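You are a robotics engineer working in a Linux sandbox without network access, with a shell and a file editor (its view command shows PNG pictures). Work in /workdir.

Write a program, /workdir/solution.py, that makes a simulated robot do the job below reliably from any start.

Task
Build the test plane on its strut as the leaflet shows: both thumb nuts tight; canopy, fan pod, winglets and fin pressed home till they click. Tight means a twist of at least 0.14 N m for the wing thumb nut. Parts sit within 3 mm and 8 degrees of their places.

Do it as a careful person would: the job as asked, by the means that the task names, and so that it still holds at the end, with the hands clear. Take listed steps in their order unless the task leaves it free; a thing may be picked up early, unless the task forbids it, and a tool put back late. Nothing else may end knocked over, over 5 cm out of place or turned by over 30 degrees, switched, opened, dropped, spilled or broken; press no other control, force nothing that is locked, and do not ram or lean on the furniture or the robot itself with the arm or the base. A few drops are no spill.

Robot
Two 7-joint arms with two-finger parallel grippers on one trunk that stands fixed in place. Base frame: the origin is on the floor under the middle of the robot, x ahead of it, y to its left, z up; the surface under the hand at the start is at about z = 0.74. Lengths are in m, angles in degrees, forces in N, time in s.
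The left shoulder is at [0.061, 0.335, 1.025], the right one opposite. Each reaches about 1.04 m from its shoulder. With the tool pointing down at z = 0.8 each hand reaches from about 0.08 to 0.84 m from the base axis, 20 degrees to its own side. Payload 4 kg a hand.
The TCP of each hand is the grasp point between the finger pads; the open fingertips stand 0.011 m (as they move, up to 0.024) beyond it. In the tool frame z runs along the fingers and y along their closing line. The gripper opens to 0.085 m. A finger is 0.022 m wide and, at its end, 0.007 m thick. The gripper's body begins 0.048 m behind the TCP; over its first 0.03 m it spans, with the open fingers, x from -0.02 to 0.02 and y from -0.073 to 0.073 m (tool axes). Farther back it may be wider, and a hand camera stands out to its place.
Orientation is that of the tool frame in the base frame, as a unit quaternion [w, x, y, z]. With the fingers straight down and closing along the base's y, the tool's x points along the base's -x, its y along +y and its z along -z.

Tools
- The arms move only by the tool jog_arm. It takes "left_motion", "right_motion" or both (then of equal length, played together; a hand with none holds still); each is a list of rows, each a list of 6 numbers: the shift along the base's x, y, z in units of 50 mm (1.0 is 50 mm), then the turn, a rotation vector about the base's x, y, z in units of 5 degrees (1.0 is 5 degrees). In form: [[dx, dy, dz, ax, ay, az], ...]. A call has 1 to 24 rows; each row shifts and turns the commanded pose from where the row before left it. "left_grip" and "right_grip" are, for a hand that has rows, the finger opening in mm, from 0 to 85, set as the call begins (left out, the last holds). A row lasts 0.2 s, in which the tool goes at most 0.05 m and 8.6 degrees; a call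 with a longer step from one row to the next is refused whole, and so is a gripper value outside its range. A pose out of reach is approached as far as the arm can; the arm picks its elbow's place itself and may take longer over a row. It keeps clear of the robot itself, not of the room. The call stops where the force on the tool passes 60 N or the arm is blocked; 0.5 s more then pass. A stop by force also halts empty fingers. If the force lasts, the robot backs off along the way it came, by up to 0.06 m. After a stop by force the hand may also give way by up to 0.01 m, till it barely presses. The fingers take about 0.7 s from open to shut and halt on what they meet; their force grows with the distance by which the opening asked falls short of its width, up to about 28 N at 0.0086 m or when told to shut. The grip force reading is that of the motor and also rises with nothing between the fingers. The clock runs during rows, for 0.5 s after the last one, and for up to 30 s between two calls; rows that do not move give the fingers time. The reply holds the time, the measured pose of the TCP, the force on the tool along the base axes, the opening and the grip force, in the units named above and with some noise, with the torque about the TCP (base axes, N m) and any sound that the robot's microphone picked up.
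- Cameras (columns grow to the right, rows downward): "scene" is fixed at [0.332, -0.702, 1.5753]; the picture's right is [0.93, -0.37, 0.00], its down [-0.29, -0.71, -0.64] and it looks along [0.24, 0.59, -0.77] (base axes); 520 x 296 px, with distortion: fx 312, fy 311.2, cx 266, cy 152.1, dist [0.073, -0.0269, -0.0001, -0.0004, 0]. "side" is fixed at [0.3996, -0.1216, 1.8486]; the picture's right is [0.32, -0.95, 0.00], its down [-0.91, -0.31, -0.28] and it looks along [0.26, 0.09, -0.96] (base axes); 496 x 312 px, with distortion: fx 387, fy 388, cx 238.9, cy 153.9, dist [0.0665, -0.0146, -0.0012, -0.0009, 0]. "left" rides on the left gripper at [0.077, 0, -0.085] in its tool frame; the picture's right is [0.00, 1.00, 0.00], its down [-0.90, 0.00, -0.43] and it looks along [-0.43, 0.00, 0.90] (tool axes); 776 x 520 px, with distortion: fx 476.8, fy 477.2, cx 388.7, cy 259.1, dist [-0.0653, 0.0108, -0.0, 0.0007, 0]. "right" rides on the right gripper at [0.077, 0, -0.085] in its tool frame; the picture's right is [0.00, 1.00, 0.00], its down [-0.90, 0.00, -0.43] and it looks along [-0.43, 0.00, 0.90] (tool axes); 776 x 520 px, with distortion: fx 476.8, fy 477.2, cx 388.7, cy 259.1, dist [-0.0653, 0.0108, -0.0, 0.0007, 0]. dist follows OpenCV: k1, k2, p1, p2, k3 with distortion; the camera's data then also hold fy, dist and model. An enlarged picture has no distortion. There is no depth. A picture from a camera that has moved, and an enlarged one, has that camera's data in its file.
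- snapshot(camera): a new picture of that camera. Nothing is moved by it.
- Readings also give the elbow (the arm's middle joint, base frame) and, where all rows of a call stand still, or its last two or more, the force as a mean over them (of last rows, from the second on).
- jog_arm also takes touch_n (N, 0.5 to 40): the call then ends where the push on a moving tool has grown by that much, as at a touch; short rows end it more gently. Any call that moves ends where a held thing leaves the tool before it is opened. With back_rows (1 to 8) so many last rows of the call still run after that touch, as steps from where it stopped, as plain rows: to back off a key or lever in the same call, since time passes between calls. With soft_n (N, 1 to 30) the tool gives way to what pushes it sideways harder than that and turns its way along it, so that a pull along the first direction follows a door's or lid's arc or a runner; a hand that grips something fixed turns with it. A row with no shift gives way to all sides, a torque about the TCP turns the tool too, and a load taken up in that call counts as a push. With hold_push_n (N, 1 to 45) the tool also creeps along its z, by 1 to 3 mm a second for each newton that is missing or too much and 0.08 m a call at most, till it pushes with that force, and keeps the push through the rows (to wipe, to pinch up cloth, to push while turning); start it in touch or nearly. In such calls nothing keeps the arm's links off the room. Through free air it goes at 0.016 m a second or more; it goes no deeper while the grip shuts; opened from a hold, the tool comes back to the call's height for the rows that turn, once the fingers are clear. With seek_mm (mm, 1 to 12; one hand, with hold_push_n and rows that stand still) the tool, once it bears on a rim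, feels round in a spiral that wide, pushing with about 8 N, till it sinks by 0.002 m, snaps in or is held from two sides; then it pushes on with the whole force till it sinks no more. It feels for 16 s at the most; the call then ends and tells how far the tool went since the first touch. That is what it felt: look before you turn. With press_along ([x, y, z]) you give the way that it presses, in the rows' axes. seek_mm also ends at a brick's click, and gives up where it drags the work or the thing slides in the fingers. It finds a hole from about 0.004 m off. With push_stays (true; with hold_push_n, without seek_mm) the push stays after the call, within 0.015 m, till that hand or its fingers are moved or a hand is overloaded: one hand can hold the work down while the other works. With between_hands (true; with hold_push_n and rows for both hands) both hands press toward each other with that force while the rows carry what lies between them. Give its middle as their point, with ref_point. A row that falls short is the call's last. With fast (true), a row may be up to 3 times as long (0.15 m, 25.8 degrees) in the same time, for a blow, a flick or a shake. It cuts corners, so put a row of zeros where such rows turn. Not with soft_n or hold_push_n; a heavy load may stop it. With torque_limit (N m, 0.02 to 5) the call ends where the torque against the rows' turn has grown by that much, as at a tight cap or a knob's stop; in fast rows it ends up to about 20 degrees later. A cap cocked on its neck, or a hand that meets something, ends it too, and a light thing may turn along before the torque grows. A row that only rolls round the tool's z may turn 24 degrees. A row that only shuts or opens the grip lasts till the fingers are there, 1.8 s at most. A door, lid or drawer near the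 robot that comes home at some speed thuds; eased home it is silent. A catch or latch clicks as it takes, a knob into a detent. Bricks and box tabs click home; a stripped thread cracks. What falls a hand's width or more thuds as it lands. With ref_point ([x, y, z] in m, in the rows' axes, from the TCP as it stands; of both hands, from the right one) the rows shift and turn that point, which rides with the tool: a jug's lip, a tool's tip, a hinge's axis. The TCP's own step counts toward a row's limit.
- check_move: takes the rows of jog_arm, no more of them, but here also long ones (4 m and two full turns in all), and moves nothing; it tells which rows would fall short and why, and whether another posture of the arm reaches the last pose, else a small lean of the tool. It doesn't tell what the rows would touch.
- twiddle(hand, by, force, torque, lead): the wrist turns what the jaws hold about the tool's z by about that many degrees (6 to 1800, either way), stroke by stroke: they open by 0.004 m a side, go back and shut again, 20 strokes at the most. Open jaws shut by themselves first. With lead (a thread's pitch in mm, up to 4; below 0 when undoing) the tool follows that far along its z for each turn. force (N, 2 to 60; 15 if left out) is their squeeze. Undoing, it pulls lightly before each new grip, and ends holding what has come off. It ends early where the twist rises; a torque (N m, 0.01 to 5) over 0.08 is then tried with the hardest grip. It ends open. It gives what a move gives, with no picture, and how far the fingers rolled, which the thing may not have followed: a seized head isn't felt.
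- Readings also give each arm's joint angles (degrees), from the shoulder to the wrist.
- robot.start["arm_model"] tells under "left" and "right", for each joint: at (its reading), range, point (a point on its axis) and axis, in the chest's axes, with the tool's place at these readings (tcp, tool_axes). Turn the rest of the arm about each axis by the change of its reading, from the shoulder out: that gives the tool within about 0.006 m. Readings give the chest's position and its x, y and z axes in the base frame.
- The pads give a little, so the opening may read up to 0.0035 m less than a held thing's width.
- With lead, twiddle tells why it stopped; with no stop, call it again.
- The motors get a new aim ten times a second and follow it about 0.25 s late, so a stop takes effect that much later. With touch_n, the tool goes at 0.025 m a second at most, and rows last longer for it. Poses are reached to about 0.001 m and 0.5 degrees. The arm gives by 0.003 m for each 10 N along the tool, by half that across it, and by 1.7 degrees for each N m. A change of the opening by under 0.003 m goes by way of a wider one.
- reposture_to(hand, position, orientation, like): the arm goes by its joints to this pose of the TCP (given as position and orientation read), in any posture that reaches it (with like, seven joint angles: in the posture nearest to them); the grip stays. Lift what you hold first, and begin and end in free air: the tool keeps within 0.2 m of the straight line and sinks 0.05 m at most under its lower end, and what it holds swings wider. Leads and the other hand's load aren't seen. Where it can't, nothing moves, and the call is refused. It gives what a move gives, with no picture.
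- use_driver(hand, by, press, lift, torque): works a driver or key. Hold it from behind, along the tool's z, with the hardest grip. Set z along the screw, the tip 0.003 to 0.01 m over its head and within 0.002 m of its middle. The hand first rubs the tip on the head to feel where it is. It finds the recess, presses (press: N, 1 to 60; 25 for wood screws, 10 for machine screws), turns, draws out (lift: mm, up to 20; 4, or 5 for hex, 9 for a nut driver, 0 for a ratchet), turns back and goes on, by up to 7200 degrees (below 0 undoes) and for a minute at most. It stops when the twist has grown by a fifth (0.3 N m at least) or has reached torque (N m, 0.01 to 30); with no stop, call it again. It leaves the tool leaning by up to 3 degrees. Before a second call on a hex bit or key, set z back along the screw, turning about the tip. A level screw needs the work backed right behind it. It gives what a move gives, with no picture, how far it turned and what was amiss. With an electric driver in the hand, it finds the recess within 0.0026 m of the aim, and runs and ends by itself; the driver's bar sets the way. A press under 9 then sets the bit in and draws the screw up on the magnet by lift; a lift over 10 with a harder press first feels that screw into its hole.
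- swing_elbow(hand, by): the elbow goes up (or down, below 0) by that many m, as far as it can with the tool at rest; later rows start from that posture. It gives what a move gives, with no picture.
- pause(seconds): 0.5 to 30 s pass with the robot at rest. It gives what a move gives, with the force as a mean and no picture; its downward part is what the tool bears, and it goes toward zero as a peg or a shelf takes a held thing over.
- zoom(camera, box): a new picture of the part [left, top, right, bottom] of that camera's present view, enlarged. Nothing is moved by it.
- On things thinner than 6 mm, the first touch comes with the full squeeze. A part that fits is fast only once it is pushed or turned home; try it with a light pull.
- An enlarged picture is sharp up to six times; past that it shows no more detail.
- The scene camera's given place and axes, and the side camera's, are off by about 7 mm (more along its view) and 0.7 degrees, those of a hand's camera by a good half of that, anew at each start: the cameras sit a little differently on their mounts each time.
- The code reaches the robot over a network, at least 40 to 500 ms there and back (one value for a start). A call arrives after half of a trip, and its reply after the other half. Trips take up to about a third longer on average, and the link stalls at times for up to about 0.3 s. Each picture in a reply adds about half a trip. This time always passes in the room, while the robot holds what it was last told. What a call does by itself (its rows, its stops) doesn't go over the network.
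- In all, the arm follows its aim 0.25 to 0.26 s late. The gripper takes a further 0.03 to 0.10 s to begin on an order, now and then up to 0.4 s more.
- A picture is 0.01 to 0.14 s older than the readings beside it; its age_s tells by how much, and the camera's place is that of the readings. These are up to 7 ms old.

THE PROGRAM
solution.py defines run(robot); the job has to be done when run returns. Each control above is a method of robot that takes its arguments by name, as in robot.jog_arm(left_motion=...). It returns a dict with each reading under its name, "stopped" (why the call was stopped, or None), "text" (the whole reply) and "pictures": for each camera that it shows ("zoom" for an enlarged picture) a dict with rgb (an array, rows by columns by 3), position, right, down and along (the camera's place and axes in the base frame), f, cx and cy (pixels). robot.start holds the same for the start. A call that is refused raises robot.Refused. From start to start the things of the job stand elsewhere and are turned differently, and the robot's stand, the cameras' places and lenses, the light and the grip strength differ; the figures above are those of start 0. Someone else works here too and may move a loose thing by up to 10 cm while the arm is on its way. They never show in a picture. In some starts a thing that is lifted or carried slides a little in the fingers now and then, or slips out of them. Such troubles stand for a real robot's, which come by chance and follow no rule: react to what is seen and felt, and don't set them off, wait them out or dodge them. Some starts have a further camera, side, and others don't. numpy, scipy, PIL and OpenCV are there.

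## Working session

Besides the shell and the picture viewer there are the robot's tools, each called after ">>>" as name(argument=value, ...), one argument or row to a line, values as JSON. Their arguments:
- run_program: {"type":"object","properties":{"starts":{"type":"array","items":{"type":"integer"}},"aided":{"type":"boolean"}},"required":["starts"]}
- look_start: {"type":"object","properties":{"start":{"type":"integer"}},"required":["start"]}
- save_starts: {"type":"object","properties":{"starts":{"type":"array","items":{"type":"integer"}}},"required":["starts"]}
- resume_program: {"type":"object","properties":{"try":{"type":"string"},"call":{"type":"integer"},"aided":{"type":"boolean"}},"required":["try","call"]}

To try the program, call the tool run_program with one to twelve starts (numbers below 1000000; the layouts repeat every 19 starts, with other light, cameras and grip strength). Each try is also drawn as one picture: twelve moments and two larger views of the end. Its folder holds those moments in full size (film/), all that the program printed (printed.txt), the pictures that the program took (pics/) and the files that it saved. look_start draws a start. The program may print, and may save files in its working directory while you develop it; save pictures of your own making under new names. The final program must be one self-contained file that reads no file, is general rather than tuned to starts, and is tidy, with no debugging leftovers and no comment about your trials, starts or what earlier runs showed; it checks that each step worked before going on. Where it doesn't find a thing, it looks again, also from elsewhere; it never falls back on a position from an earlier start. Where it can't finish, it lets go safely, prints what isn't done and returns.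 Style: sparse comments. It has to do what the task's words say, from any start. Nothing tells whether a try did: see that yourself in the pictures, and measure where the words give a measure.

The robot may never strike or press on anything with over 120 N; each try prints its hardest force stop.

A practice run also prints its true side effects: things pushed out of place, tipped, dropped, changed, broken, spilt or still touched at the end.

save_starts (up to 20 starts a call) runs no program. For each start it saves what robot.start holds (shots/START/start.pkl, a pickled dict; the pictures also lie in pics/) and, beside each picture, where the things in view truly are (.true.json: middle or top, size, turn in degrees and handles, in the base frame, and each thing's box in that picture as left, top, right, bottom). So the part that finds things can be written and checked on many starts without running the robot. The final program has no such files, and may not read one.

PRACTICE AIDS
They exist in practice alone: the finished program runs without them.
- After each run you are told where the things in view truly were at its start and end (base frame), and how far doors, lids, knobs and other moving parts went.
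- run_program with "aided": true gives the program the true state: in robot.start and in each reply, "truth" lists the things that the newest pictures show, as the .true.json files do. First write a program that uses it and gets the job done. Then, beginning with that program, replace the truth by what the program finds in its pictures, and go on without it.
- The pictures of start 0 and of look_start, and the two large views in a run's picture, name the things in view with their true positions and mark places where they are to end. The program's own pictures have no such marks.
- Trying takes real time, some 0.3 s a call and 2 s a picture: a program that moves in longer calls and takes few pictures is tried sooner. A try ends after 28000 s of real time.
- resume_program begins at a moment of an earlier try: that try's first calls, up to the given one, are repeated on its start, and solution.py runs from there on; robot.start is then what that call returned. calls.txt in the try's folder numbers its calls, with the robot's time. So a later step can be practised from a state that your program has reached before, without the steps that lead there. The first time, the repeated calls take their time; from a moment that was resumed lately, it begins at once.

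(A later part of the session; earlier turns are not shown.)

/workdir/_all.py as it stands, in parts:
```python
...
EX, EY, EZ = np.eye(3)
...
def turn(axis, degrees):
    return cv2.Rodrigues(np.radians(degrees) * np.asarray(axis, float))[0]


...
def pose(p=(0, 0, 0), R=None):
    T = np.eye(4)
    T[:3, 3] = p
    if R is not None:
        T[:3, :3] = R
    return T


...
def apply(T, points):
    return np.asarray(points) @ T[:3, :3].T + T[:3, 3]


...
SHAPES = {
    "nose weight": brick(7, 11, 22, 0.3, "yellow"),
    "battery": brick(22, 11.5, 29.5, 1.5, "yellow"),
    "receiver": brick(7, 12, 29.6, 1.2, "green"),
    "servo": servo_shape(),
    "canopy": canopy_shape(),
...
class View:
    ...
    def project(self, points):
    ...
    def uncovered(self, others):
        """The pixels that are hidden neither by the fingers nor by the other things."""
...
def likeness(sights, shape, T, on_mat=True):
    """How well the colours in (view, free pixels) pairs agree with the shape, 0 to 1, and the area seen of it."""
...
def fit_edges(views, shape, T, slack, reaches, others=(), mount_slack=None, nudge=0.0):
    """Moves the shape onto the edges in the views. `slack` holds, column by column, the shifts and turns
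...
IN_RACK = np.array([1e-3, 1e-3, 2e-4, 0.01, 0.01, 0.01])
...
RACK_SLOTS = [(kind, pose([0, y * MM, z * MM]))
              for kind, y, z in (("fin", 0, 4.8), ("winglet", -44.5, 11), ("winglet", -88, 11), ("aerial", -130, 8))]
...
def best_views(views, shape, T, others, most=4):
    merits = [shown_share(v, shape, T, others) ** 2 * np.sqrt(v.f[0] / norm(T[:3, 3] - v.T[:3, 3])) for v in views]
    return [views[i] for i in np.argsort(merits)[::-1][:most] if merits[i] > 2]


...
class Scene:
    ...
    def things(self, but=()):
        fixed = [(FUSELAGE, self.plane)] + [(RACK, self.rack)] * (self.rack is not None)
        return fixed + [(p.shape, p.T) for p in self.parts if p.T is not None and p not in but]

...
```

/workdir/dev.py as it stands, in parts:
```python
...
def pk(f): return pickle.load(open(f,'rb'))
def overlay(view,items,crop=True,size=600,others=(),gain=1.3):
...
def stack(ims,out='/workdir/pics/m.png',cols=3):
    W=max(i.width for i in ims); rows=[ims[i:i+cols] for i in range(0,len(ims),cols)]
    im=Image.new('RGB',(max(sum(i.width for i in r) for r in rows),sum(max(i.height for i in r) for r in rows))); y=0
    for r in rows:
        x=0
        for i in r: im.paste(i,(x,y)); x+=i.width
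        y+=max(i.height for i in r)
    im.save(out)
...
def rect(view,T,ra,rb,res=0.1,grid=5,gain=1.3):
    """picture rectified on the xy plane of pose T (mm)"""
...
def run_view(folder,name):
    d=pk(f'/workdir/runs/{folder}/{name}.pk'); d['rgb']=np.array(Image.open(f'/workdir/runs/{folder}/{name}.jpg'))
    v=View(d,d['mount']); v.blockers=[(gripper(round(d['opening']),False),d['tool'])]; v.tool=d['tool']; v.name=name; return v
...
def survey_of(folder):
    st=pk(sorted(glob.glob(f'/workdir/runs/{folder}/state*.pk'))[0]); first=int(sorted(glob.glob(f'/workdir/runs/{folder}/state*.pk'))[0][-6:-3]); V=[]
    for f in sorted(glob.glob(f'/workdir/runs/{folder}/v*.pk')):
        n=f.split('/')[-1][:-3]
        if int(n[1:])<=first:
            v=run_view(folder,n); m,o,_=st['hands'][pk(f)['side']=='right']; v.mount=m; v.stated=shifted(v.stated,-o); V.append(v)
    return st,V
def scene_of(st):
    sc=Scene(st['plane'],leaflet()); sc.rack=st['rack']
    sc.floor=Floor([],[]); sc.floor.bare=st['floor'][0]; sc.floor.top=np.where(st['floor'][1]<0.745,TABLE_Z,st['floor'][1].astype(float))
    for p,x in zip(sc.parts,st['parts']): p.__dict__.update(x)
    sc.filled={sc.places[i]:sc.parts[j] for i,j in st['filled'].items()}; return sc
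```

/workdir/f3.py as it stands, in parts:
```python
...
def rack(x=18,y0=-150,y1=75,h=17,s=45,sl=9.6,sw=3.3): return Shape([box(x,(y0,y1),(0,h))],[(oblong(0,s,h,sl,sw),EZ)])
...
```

```bash
cd /workdir && for s in 19 21 26 29; do echo "--- $s"; sed -n '/alike/,/-- state/p' runs/024_start$s/log.txt | awk '/-- state/{exit} {print}' | cut -c1-110 | tr '\n' ';'; echo; done; cat > v2.py <<'E'
from dev import *
import _all
ims=[]
for folder in sys.argv[1].split(','):
    st,V=survey_of(folder); sc=scene_of(st)
    for p in sc.parts: p.T=None
    S=SHAPES['aerial']; T=sc.rack@RACK_SLOTS[3][1]; others=sc.things()
    seen=best_views(V,S,T,others,4)
    print(folder,[(v.name,round(likeness([(v,v.uncovered([]))],S,T,False)[0],2),round(fit_edges([v],S,T,IN_RACK*[1,1,1,1,1,0],[2,1.5,1],others).score,2)) for v in seen])
    ims+=[overlay(v,[(S,T)],size=300,gain=1.6) for v in seen]
stack(ims,cols=8)
E
python3 v2.py 024_start19,024_start21,024_start26,024_start29
```

```text
--- 19
   alike 0.37 740;   alike 0.89 1082;   alike 0.0 0;   alike 0.88 828;   alike 0.9 2127;  recognise wing 14 () {} [518.  142.3 740.4] [80. -0.  0.] 7.3s;  recognise tailplane 14 () {} [558.1 303.  740.2] [113.8  -6.7   0.3] 0.5s;  recognise canopy 14 () {} [795.4  69.3 739.7] [57.5  0.  -0. ] 0.4s;  recognise battery 14 () {} [ 765.2 -431.6  740.1] [27.3 -0.   0. ] 0.2s;  recognise fan pod 14 () {} [ 726.3 -135.1  740.1] [-134.2   -0.     0. ] 0.4s;  recognise servo 14 () {} [ 528.5 -204.6  740.5] [72.3 -0.  -0. ] 2.9s;  recognise servo 14 () {} [ 728.  -216.9  740.4] [-98.5   0.   -0. ] 2.5s;  recognise receiver 14 () {} [ 858.8 -317.7  740. ] [17.2 -0.  -0. ] 0.3s;  recognise nose weight 14 () {} [ 581.3 -483.8  740. ] [25.6  0.  -0. ] 0.3s;  recognise thumb nut 14 () {} [588.   38.9 740. ] [-0.  0. -0.]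 0.3s;  recognise thumb nut 14 () {} [ 565.9 -365.   740.1] [ 0. -0. -0.] 0.3s;
--- 21
   alike 0.92 394;   alike 0.89 1095;   alike 0.0 0;   alike 0.91 1124;   alike 0.85 2200;  recognise wing 14 () {} [472.7 494.  741. ] [-52.9  -0.   -0. ] 6.2s;  recognise tailplane 14 () {} [666.6 771.9 751.9] [116.3 -31.   -0.5] 1.2s;  recognise canopy 14 () {} [699.7 555.6 739.6] [92.4  0.   0. ] 0.3s;  recognise battery 14 () {} [600.7  67.4 740.1] [170.7   0.    0. ] 0.5s;  recognise fan pod 14 () {} [511.7  -8.1 740. ] [143.7  -0.    0. ] 1.6s;  recognise servo 14 () {} [496.4 294.5 740.3] [51.9  0.   0. ] 3.0s;  recognise servo 14 () {} [354.4  81.8 740. ] [82.5 -0.   0. ] 2.2s;  recognise receiver 14 () {} [726.8  55.7 740.2] [129.8   0.    0. ] 0.3s;  recognise nose weight 14 () {} [757.  113.7 740.2] [-2.7 -0.  -0. ] 0.3s;  recognise thumb nut 14 () {} [661.3 313.3 740.1] [ 0. -0. -0.] 0.2s;  recognise thumb nut 14 () {} [726.7 274.1 740. ] [-0. -0.  0.] 0.3s;
--- 26
   alike 0.37 729;   alike 0.93 1123;   alike 0.0 0;   alike 0.91 793;   alike 0.89 2220;  recognise wing 14 () {} [674.3 159.8 754.6] [90.1 -0.2  0.3] 2.6s;  recognise tailplane 14 () {} [647.9 258.7 756.6] [87.5 -5.6  0.3] 0.5s;  recognise canopy 14 () {} [414.6 -41.3 739.7] [136.4   0.   -0. ] 0.4s;  recognise battery 14 () {} [ 599.  -507.8  740.1] [41.1  0.  -0. ] 0.4s;  recognise fan pod 14 () {} [ 512.1 -530.3  740. ] [77.4 -0.   0. ] 0.9s;  recognise servo 14 () {} [ 712.8 -211.4  739.9] [179.3   0.    0. ] 1.9s;  recognise servo 14 () {} [ 705.9 -303.3  740.3] [-95.1   0.    0. ] 1.5s;  recognise receiver 14 () {} [ 526.5 -278.7  740.1] [81.5  0.  -0. ] 0.4s;  recognise nose weight 14 () {} [ 723.9 -563.5  740. ] [15.8  0.  -0. ] 0.3s;  recognise thumb nut 14 () {} [560.4 -90.6 740.1] [0. 0. 0.] 0.3s;  recognise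 thumb nut 14 () {} [ 770.1 -169.6  740. ] [ 0.  0. -0.] 0.4s;
--- 29
   alike 0.95 364;   alike 0.9 1087;   alike 0.0 0;   alike 0.92 1110;   alike 0.88 2168;  recognise wing 14 () {} [671.7 197.6 739.9] [-50.   0.  -0.] 3.6s;  recognise tailplane 14 () {} [509.5 409.1 741.8] [113.  -11.1  -2.6] 0.5s;  recognise canopy 14 () {} [385.7 165.  740. ] [106.6   0.   -0. ] 0.4s;  recognise battery 14 () {} [ 382.1 -160.3  740. ] [133.7  -0.    0. ] 0.5s;  recognise fan pod 14 () {} [556.  -79.4 740.3] [-41.1  -0.    0. ] 0.4s;  recognise servo 14 () {} [ 373.9 -300.3  740. ] [76.2 -0.   0. ] 3.1s;  recognise servo 14 () {} [ 758.9 -108.8  740.1] [-143.1   -0.     0. ] 2.7s;  recognise receiver 14 () {} [ 744.1 -366.5  740.1] [5.7 0.  0. ] 0.3s;  recognise nose weight 14 () {} [ 717.  -302.2  740.1] [107.7  -0.    0. ] 0.5s;  recognise thumb nut 14 () {} [ 648.2 -170.   740. ] [15.  0.  0.] 0.3s;  recognise thumb nut 14 () {} [ 797.5 -306.1  740. ] [ 0.  0. -0.] 0.3s;
024_start19 [('v009', np.float64(0.87), np.float64(0.39)), ('v035', np.float64(0.33), np.float64(0.69)), ('v002', np.float64(0.92), np.float64(0.73)), ('v016', np.float64(0.34), np.float64(0.65))]
024_start21 [('v023', np.float64(0.9), np.float64(0.64)), ('v002', np.float64(0.88), np.float64(0.61))]
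024_start26 [('v009', np.float64(0.86), np.float64(0.39)), ('v035', np.float64(0.3), np.float64(0.55)), ('v002', np.float64(0.78), np.float64(0.56)), ('v038', np.float64(0.25), np.float64(0.68))]
024_start29 [('v009', np.float64(0.9), np.float64(0.6)), ('v002', np.float64(0.9), np.float64(0.52)), ('v016', np.float64(0.32), np.float64(0.65)), ('v035', np.float64(0.36), np.float64(0.76))]
```

View /workdir/pics/m.png

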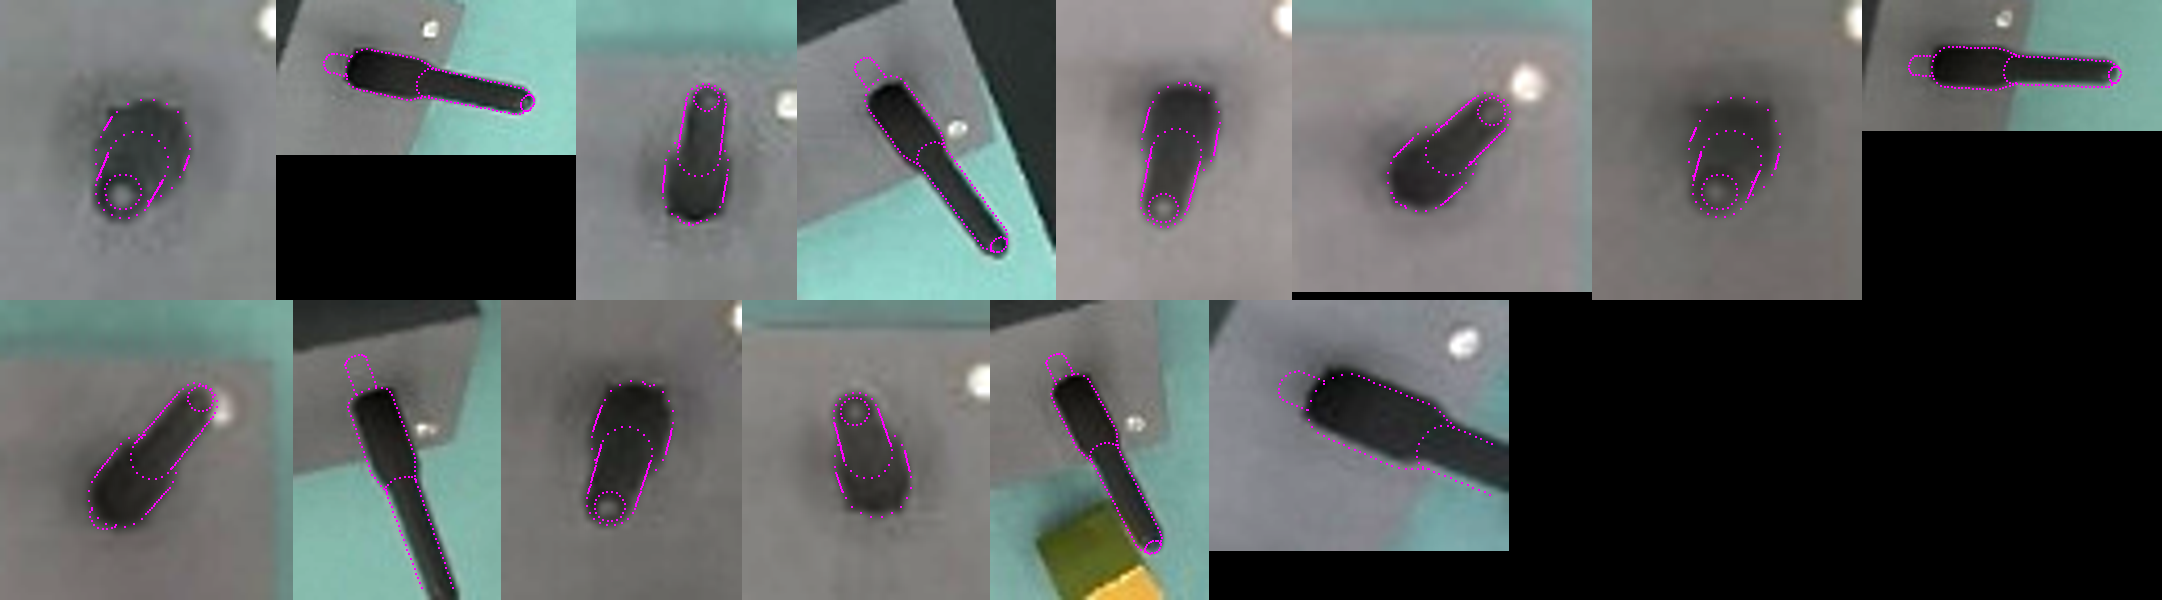

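```bash
cd /workdir && python3 - <<'E'
from dev import *
ims=[]
for folder in ('024_start19','024_start21','024_start26','024_start29'):
    seen=set()
    for n,k,T0,T,who in pk(f'runs/{folder}/fits.pk'):
        if k in('battery','receiver') and who in('check',) and n not in seen:
            seen.add(n); v=run_view(folder,n); P=v.project(apply(T,SHAPES[k].corners)); lo=np.maximum(P.min(0)-30,0).astype(int); hi=(P.max(0)+30).astype(int)
            im=Image.fromarray(np.clip(v.rgb[lo[1]:hi[1],lo[0]:hi[0]]*1.3,0,255).astype(np.uint8)); im=im.resize((int(im.width*380/im.height),380),Image.BICUBIC); ImageDraw.Draw(im).text((2,2),folder[-2:]+n+k); ims.append(im)
stack(ims,cols=5)
print([Image.open(f'pics/leaf_{i}.png').size for i in (0,1)])
E
```

```text
[(1552, 1060), (1552, 1060)]
```

View /workdir/pics/m.png

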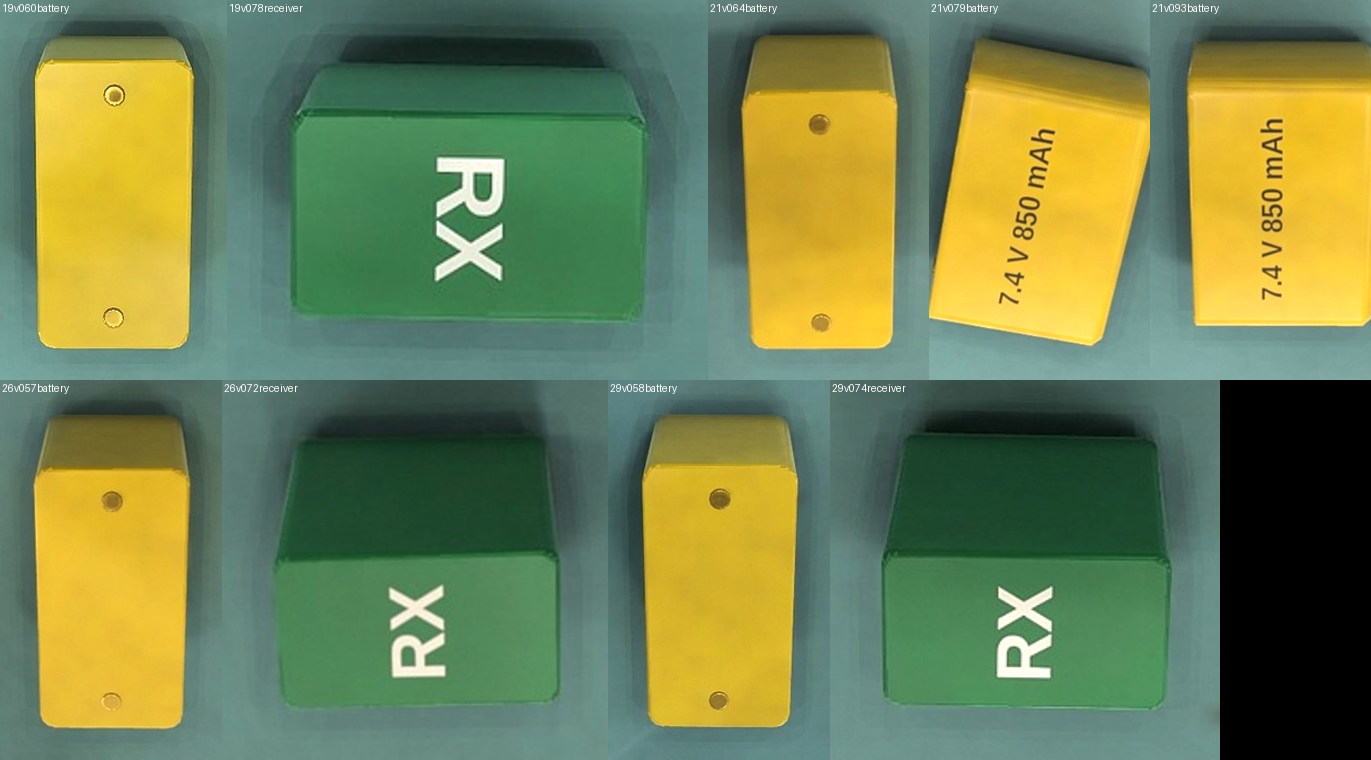

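View /workdir/pics/leaf_0.png

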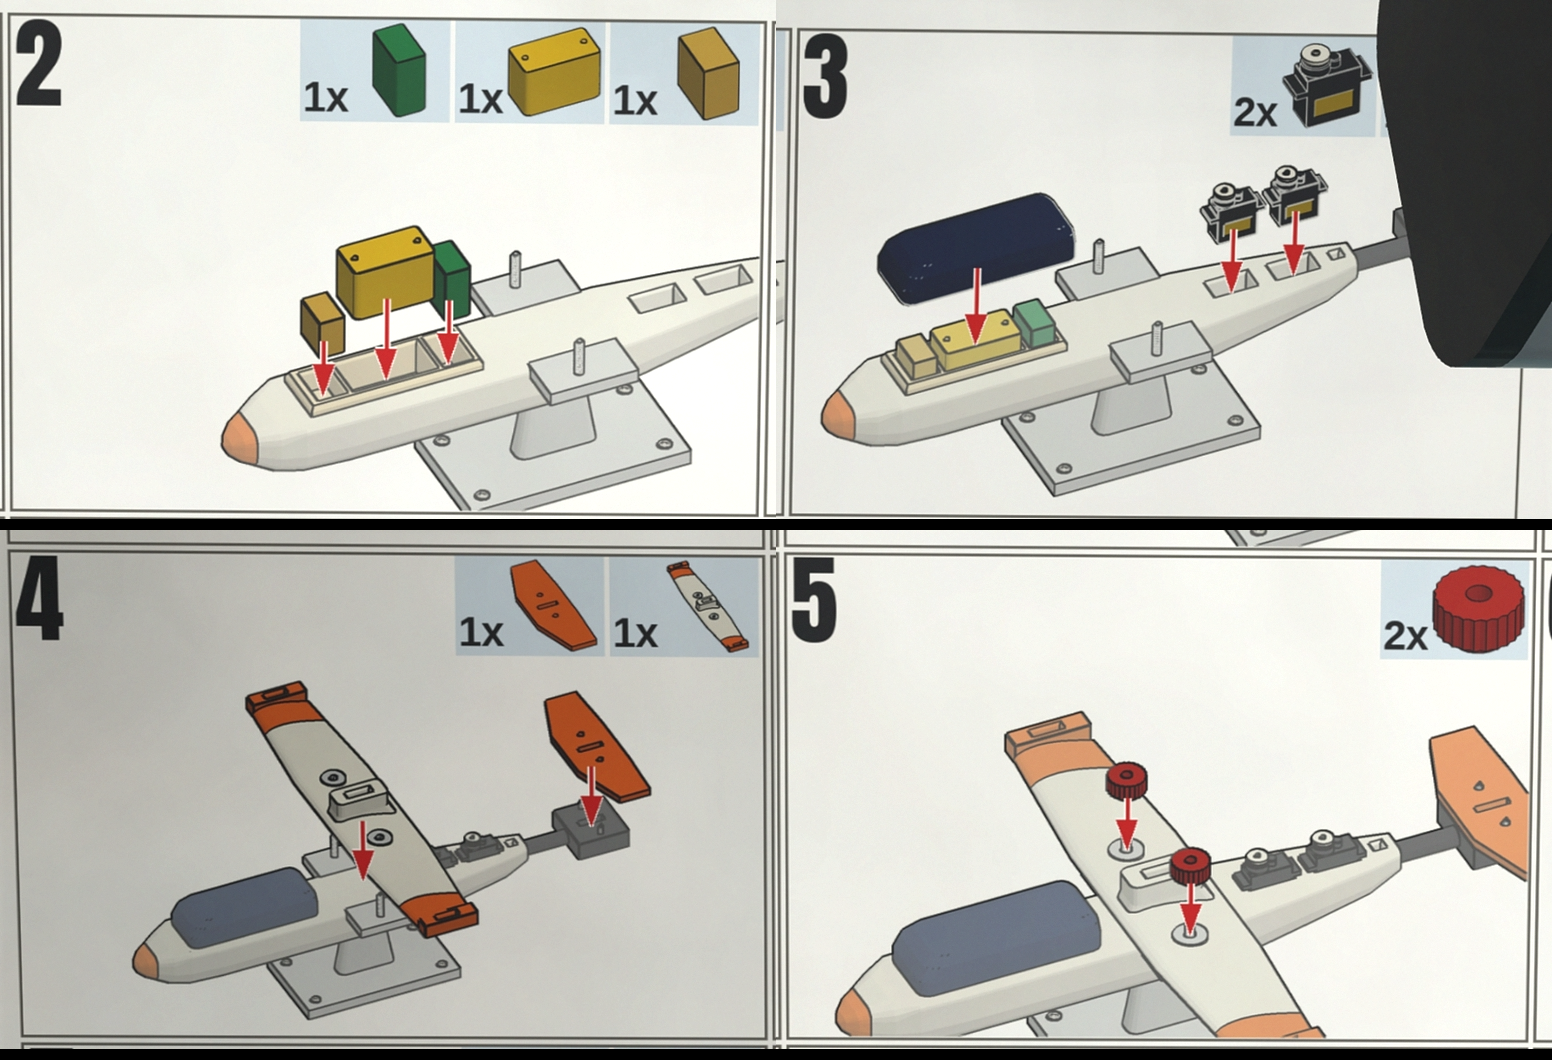

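```bash
cd /workdir && grep -h -A1 'fit check' runs/02[024]*/log.txt | grep -v '^--' | paste - - | awk '{k=$3; if($4!="score")k=k" "$4; for(i=1;i<=NF;i++){if($i=="score")s=$(i+1); if($i=="alike")a=$(i+1)}; v[k]=v[k]" "s"/"a} END{for(k in v)print k":"v[k]}' | cut -c1-260; python3 - <<'E'
from dev import *
folder='024_start29'; st=pk(sorted(glob.glob(f'runs/{folder}/state*'))[-1]); R=st['rack']
F=[f for f in pk(f'runs/{folder}/fits.pk') if f[4]=='check' and f[1] in('fin','aerial','winglet')]
print([(f[0],f[1]) for f in F])
ims=[]
for f in F[1:]:
    v=run_view(folder,f[0]); ims.append(rect(v,(R@pose([0,0,0.017],turn(EZ,90))),(-150,70),(-28,28),0.16,10,1.8))
stack(ims,cols=1)
E
```

```text
4608 fit: 0.71/0.95
battery: 0.91/0.95 0.87/0.95 0.91/0.96 0.41/0.74 0.47/0.74 0.92/0.96 0.92/0.96
tailplane: 0.71/0.93 0.80/0.94 0.81/0.94 0.68/0.93 0.81/0.95 0.76/0.95 0.95/0.91
servo: 0.90/0.91 0.89/0.91 0.89/0.91 0.92/0.92 0.92/0.89 0.91/0.91 0.88/0.9 0.90/0.91 0.94/0.91 0.94/0.91 0.96/0.91 0.95/0.91 0.95/0.91 0.94/0.91 0.90/0.91 0.92/0.91
4717 fit: 0.99/0.95
winglet: 0.94/0.92 0.85/0.82 0.88/0.9 0.87/0.83 0.93/0.92 0.98/0.92
nose weight: 0.91/0.92 0.91/0.91 0.94/0.81 0.96/0.88 0.84/0.55 0.95/0.84 0.94/0.9 0.00/0.0 0.00/0.0 0.00/0.0 0.00/0.0 0.00/0.0 0.00/0.0 0.00/0.0 0.00/0.0 0.91/0.92 0.95/0.77 0.94/0.9 0.91/0.91
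wing: 0.54/0.94 0.69/0.95 0.69/0.95
aerial: 0.86/0.82 0.85/0.81
thumb nut: 0.95/0.89 0.93/0.88 0.93/0.88 0.96/0.88 0.95/0.9 0.92/0.9 0.82/0.81 0.91/0.85
canopy: 0.76/0.94 0.93/0.94 0.84/0.91
fin: 0.99/0.76 0.97/0.78
fan pod: 0.90/0.91 0.90/0.93 0.90/0.94
receiver: 0.96/0.92 0.94/0.87 0.94/0.92 0.96/0.91
4698 fit: 0.72/0.94
[('v306', 'winglet'), ('v322', 'winglet'), ('v354', 'aerial'), ('v368', 'fin')]
```

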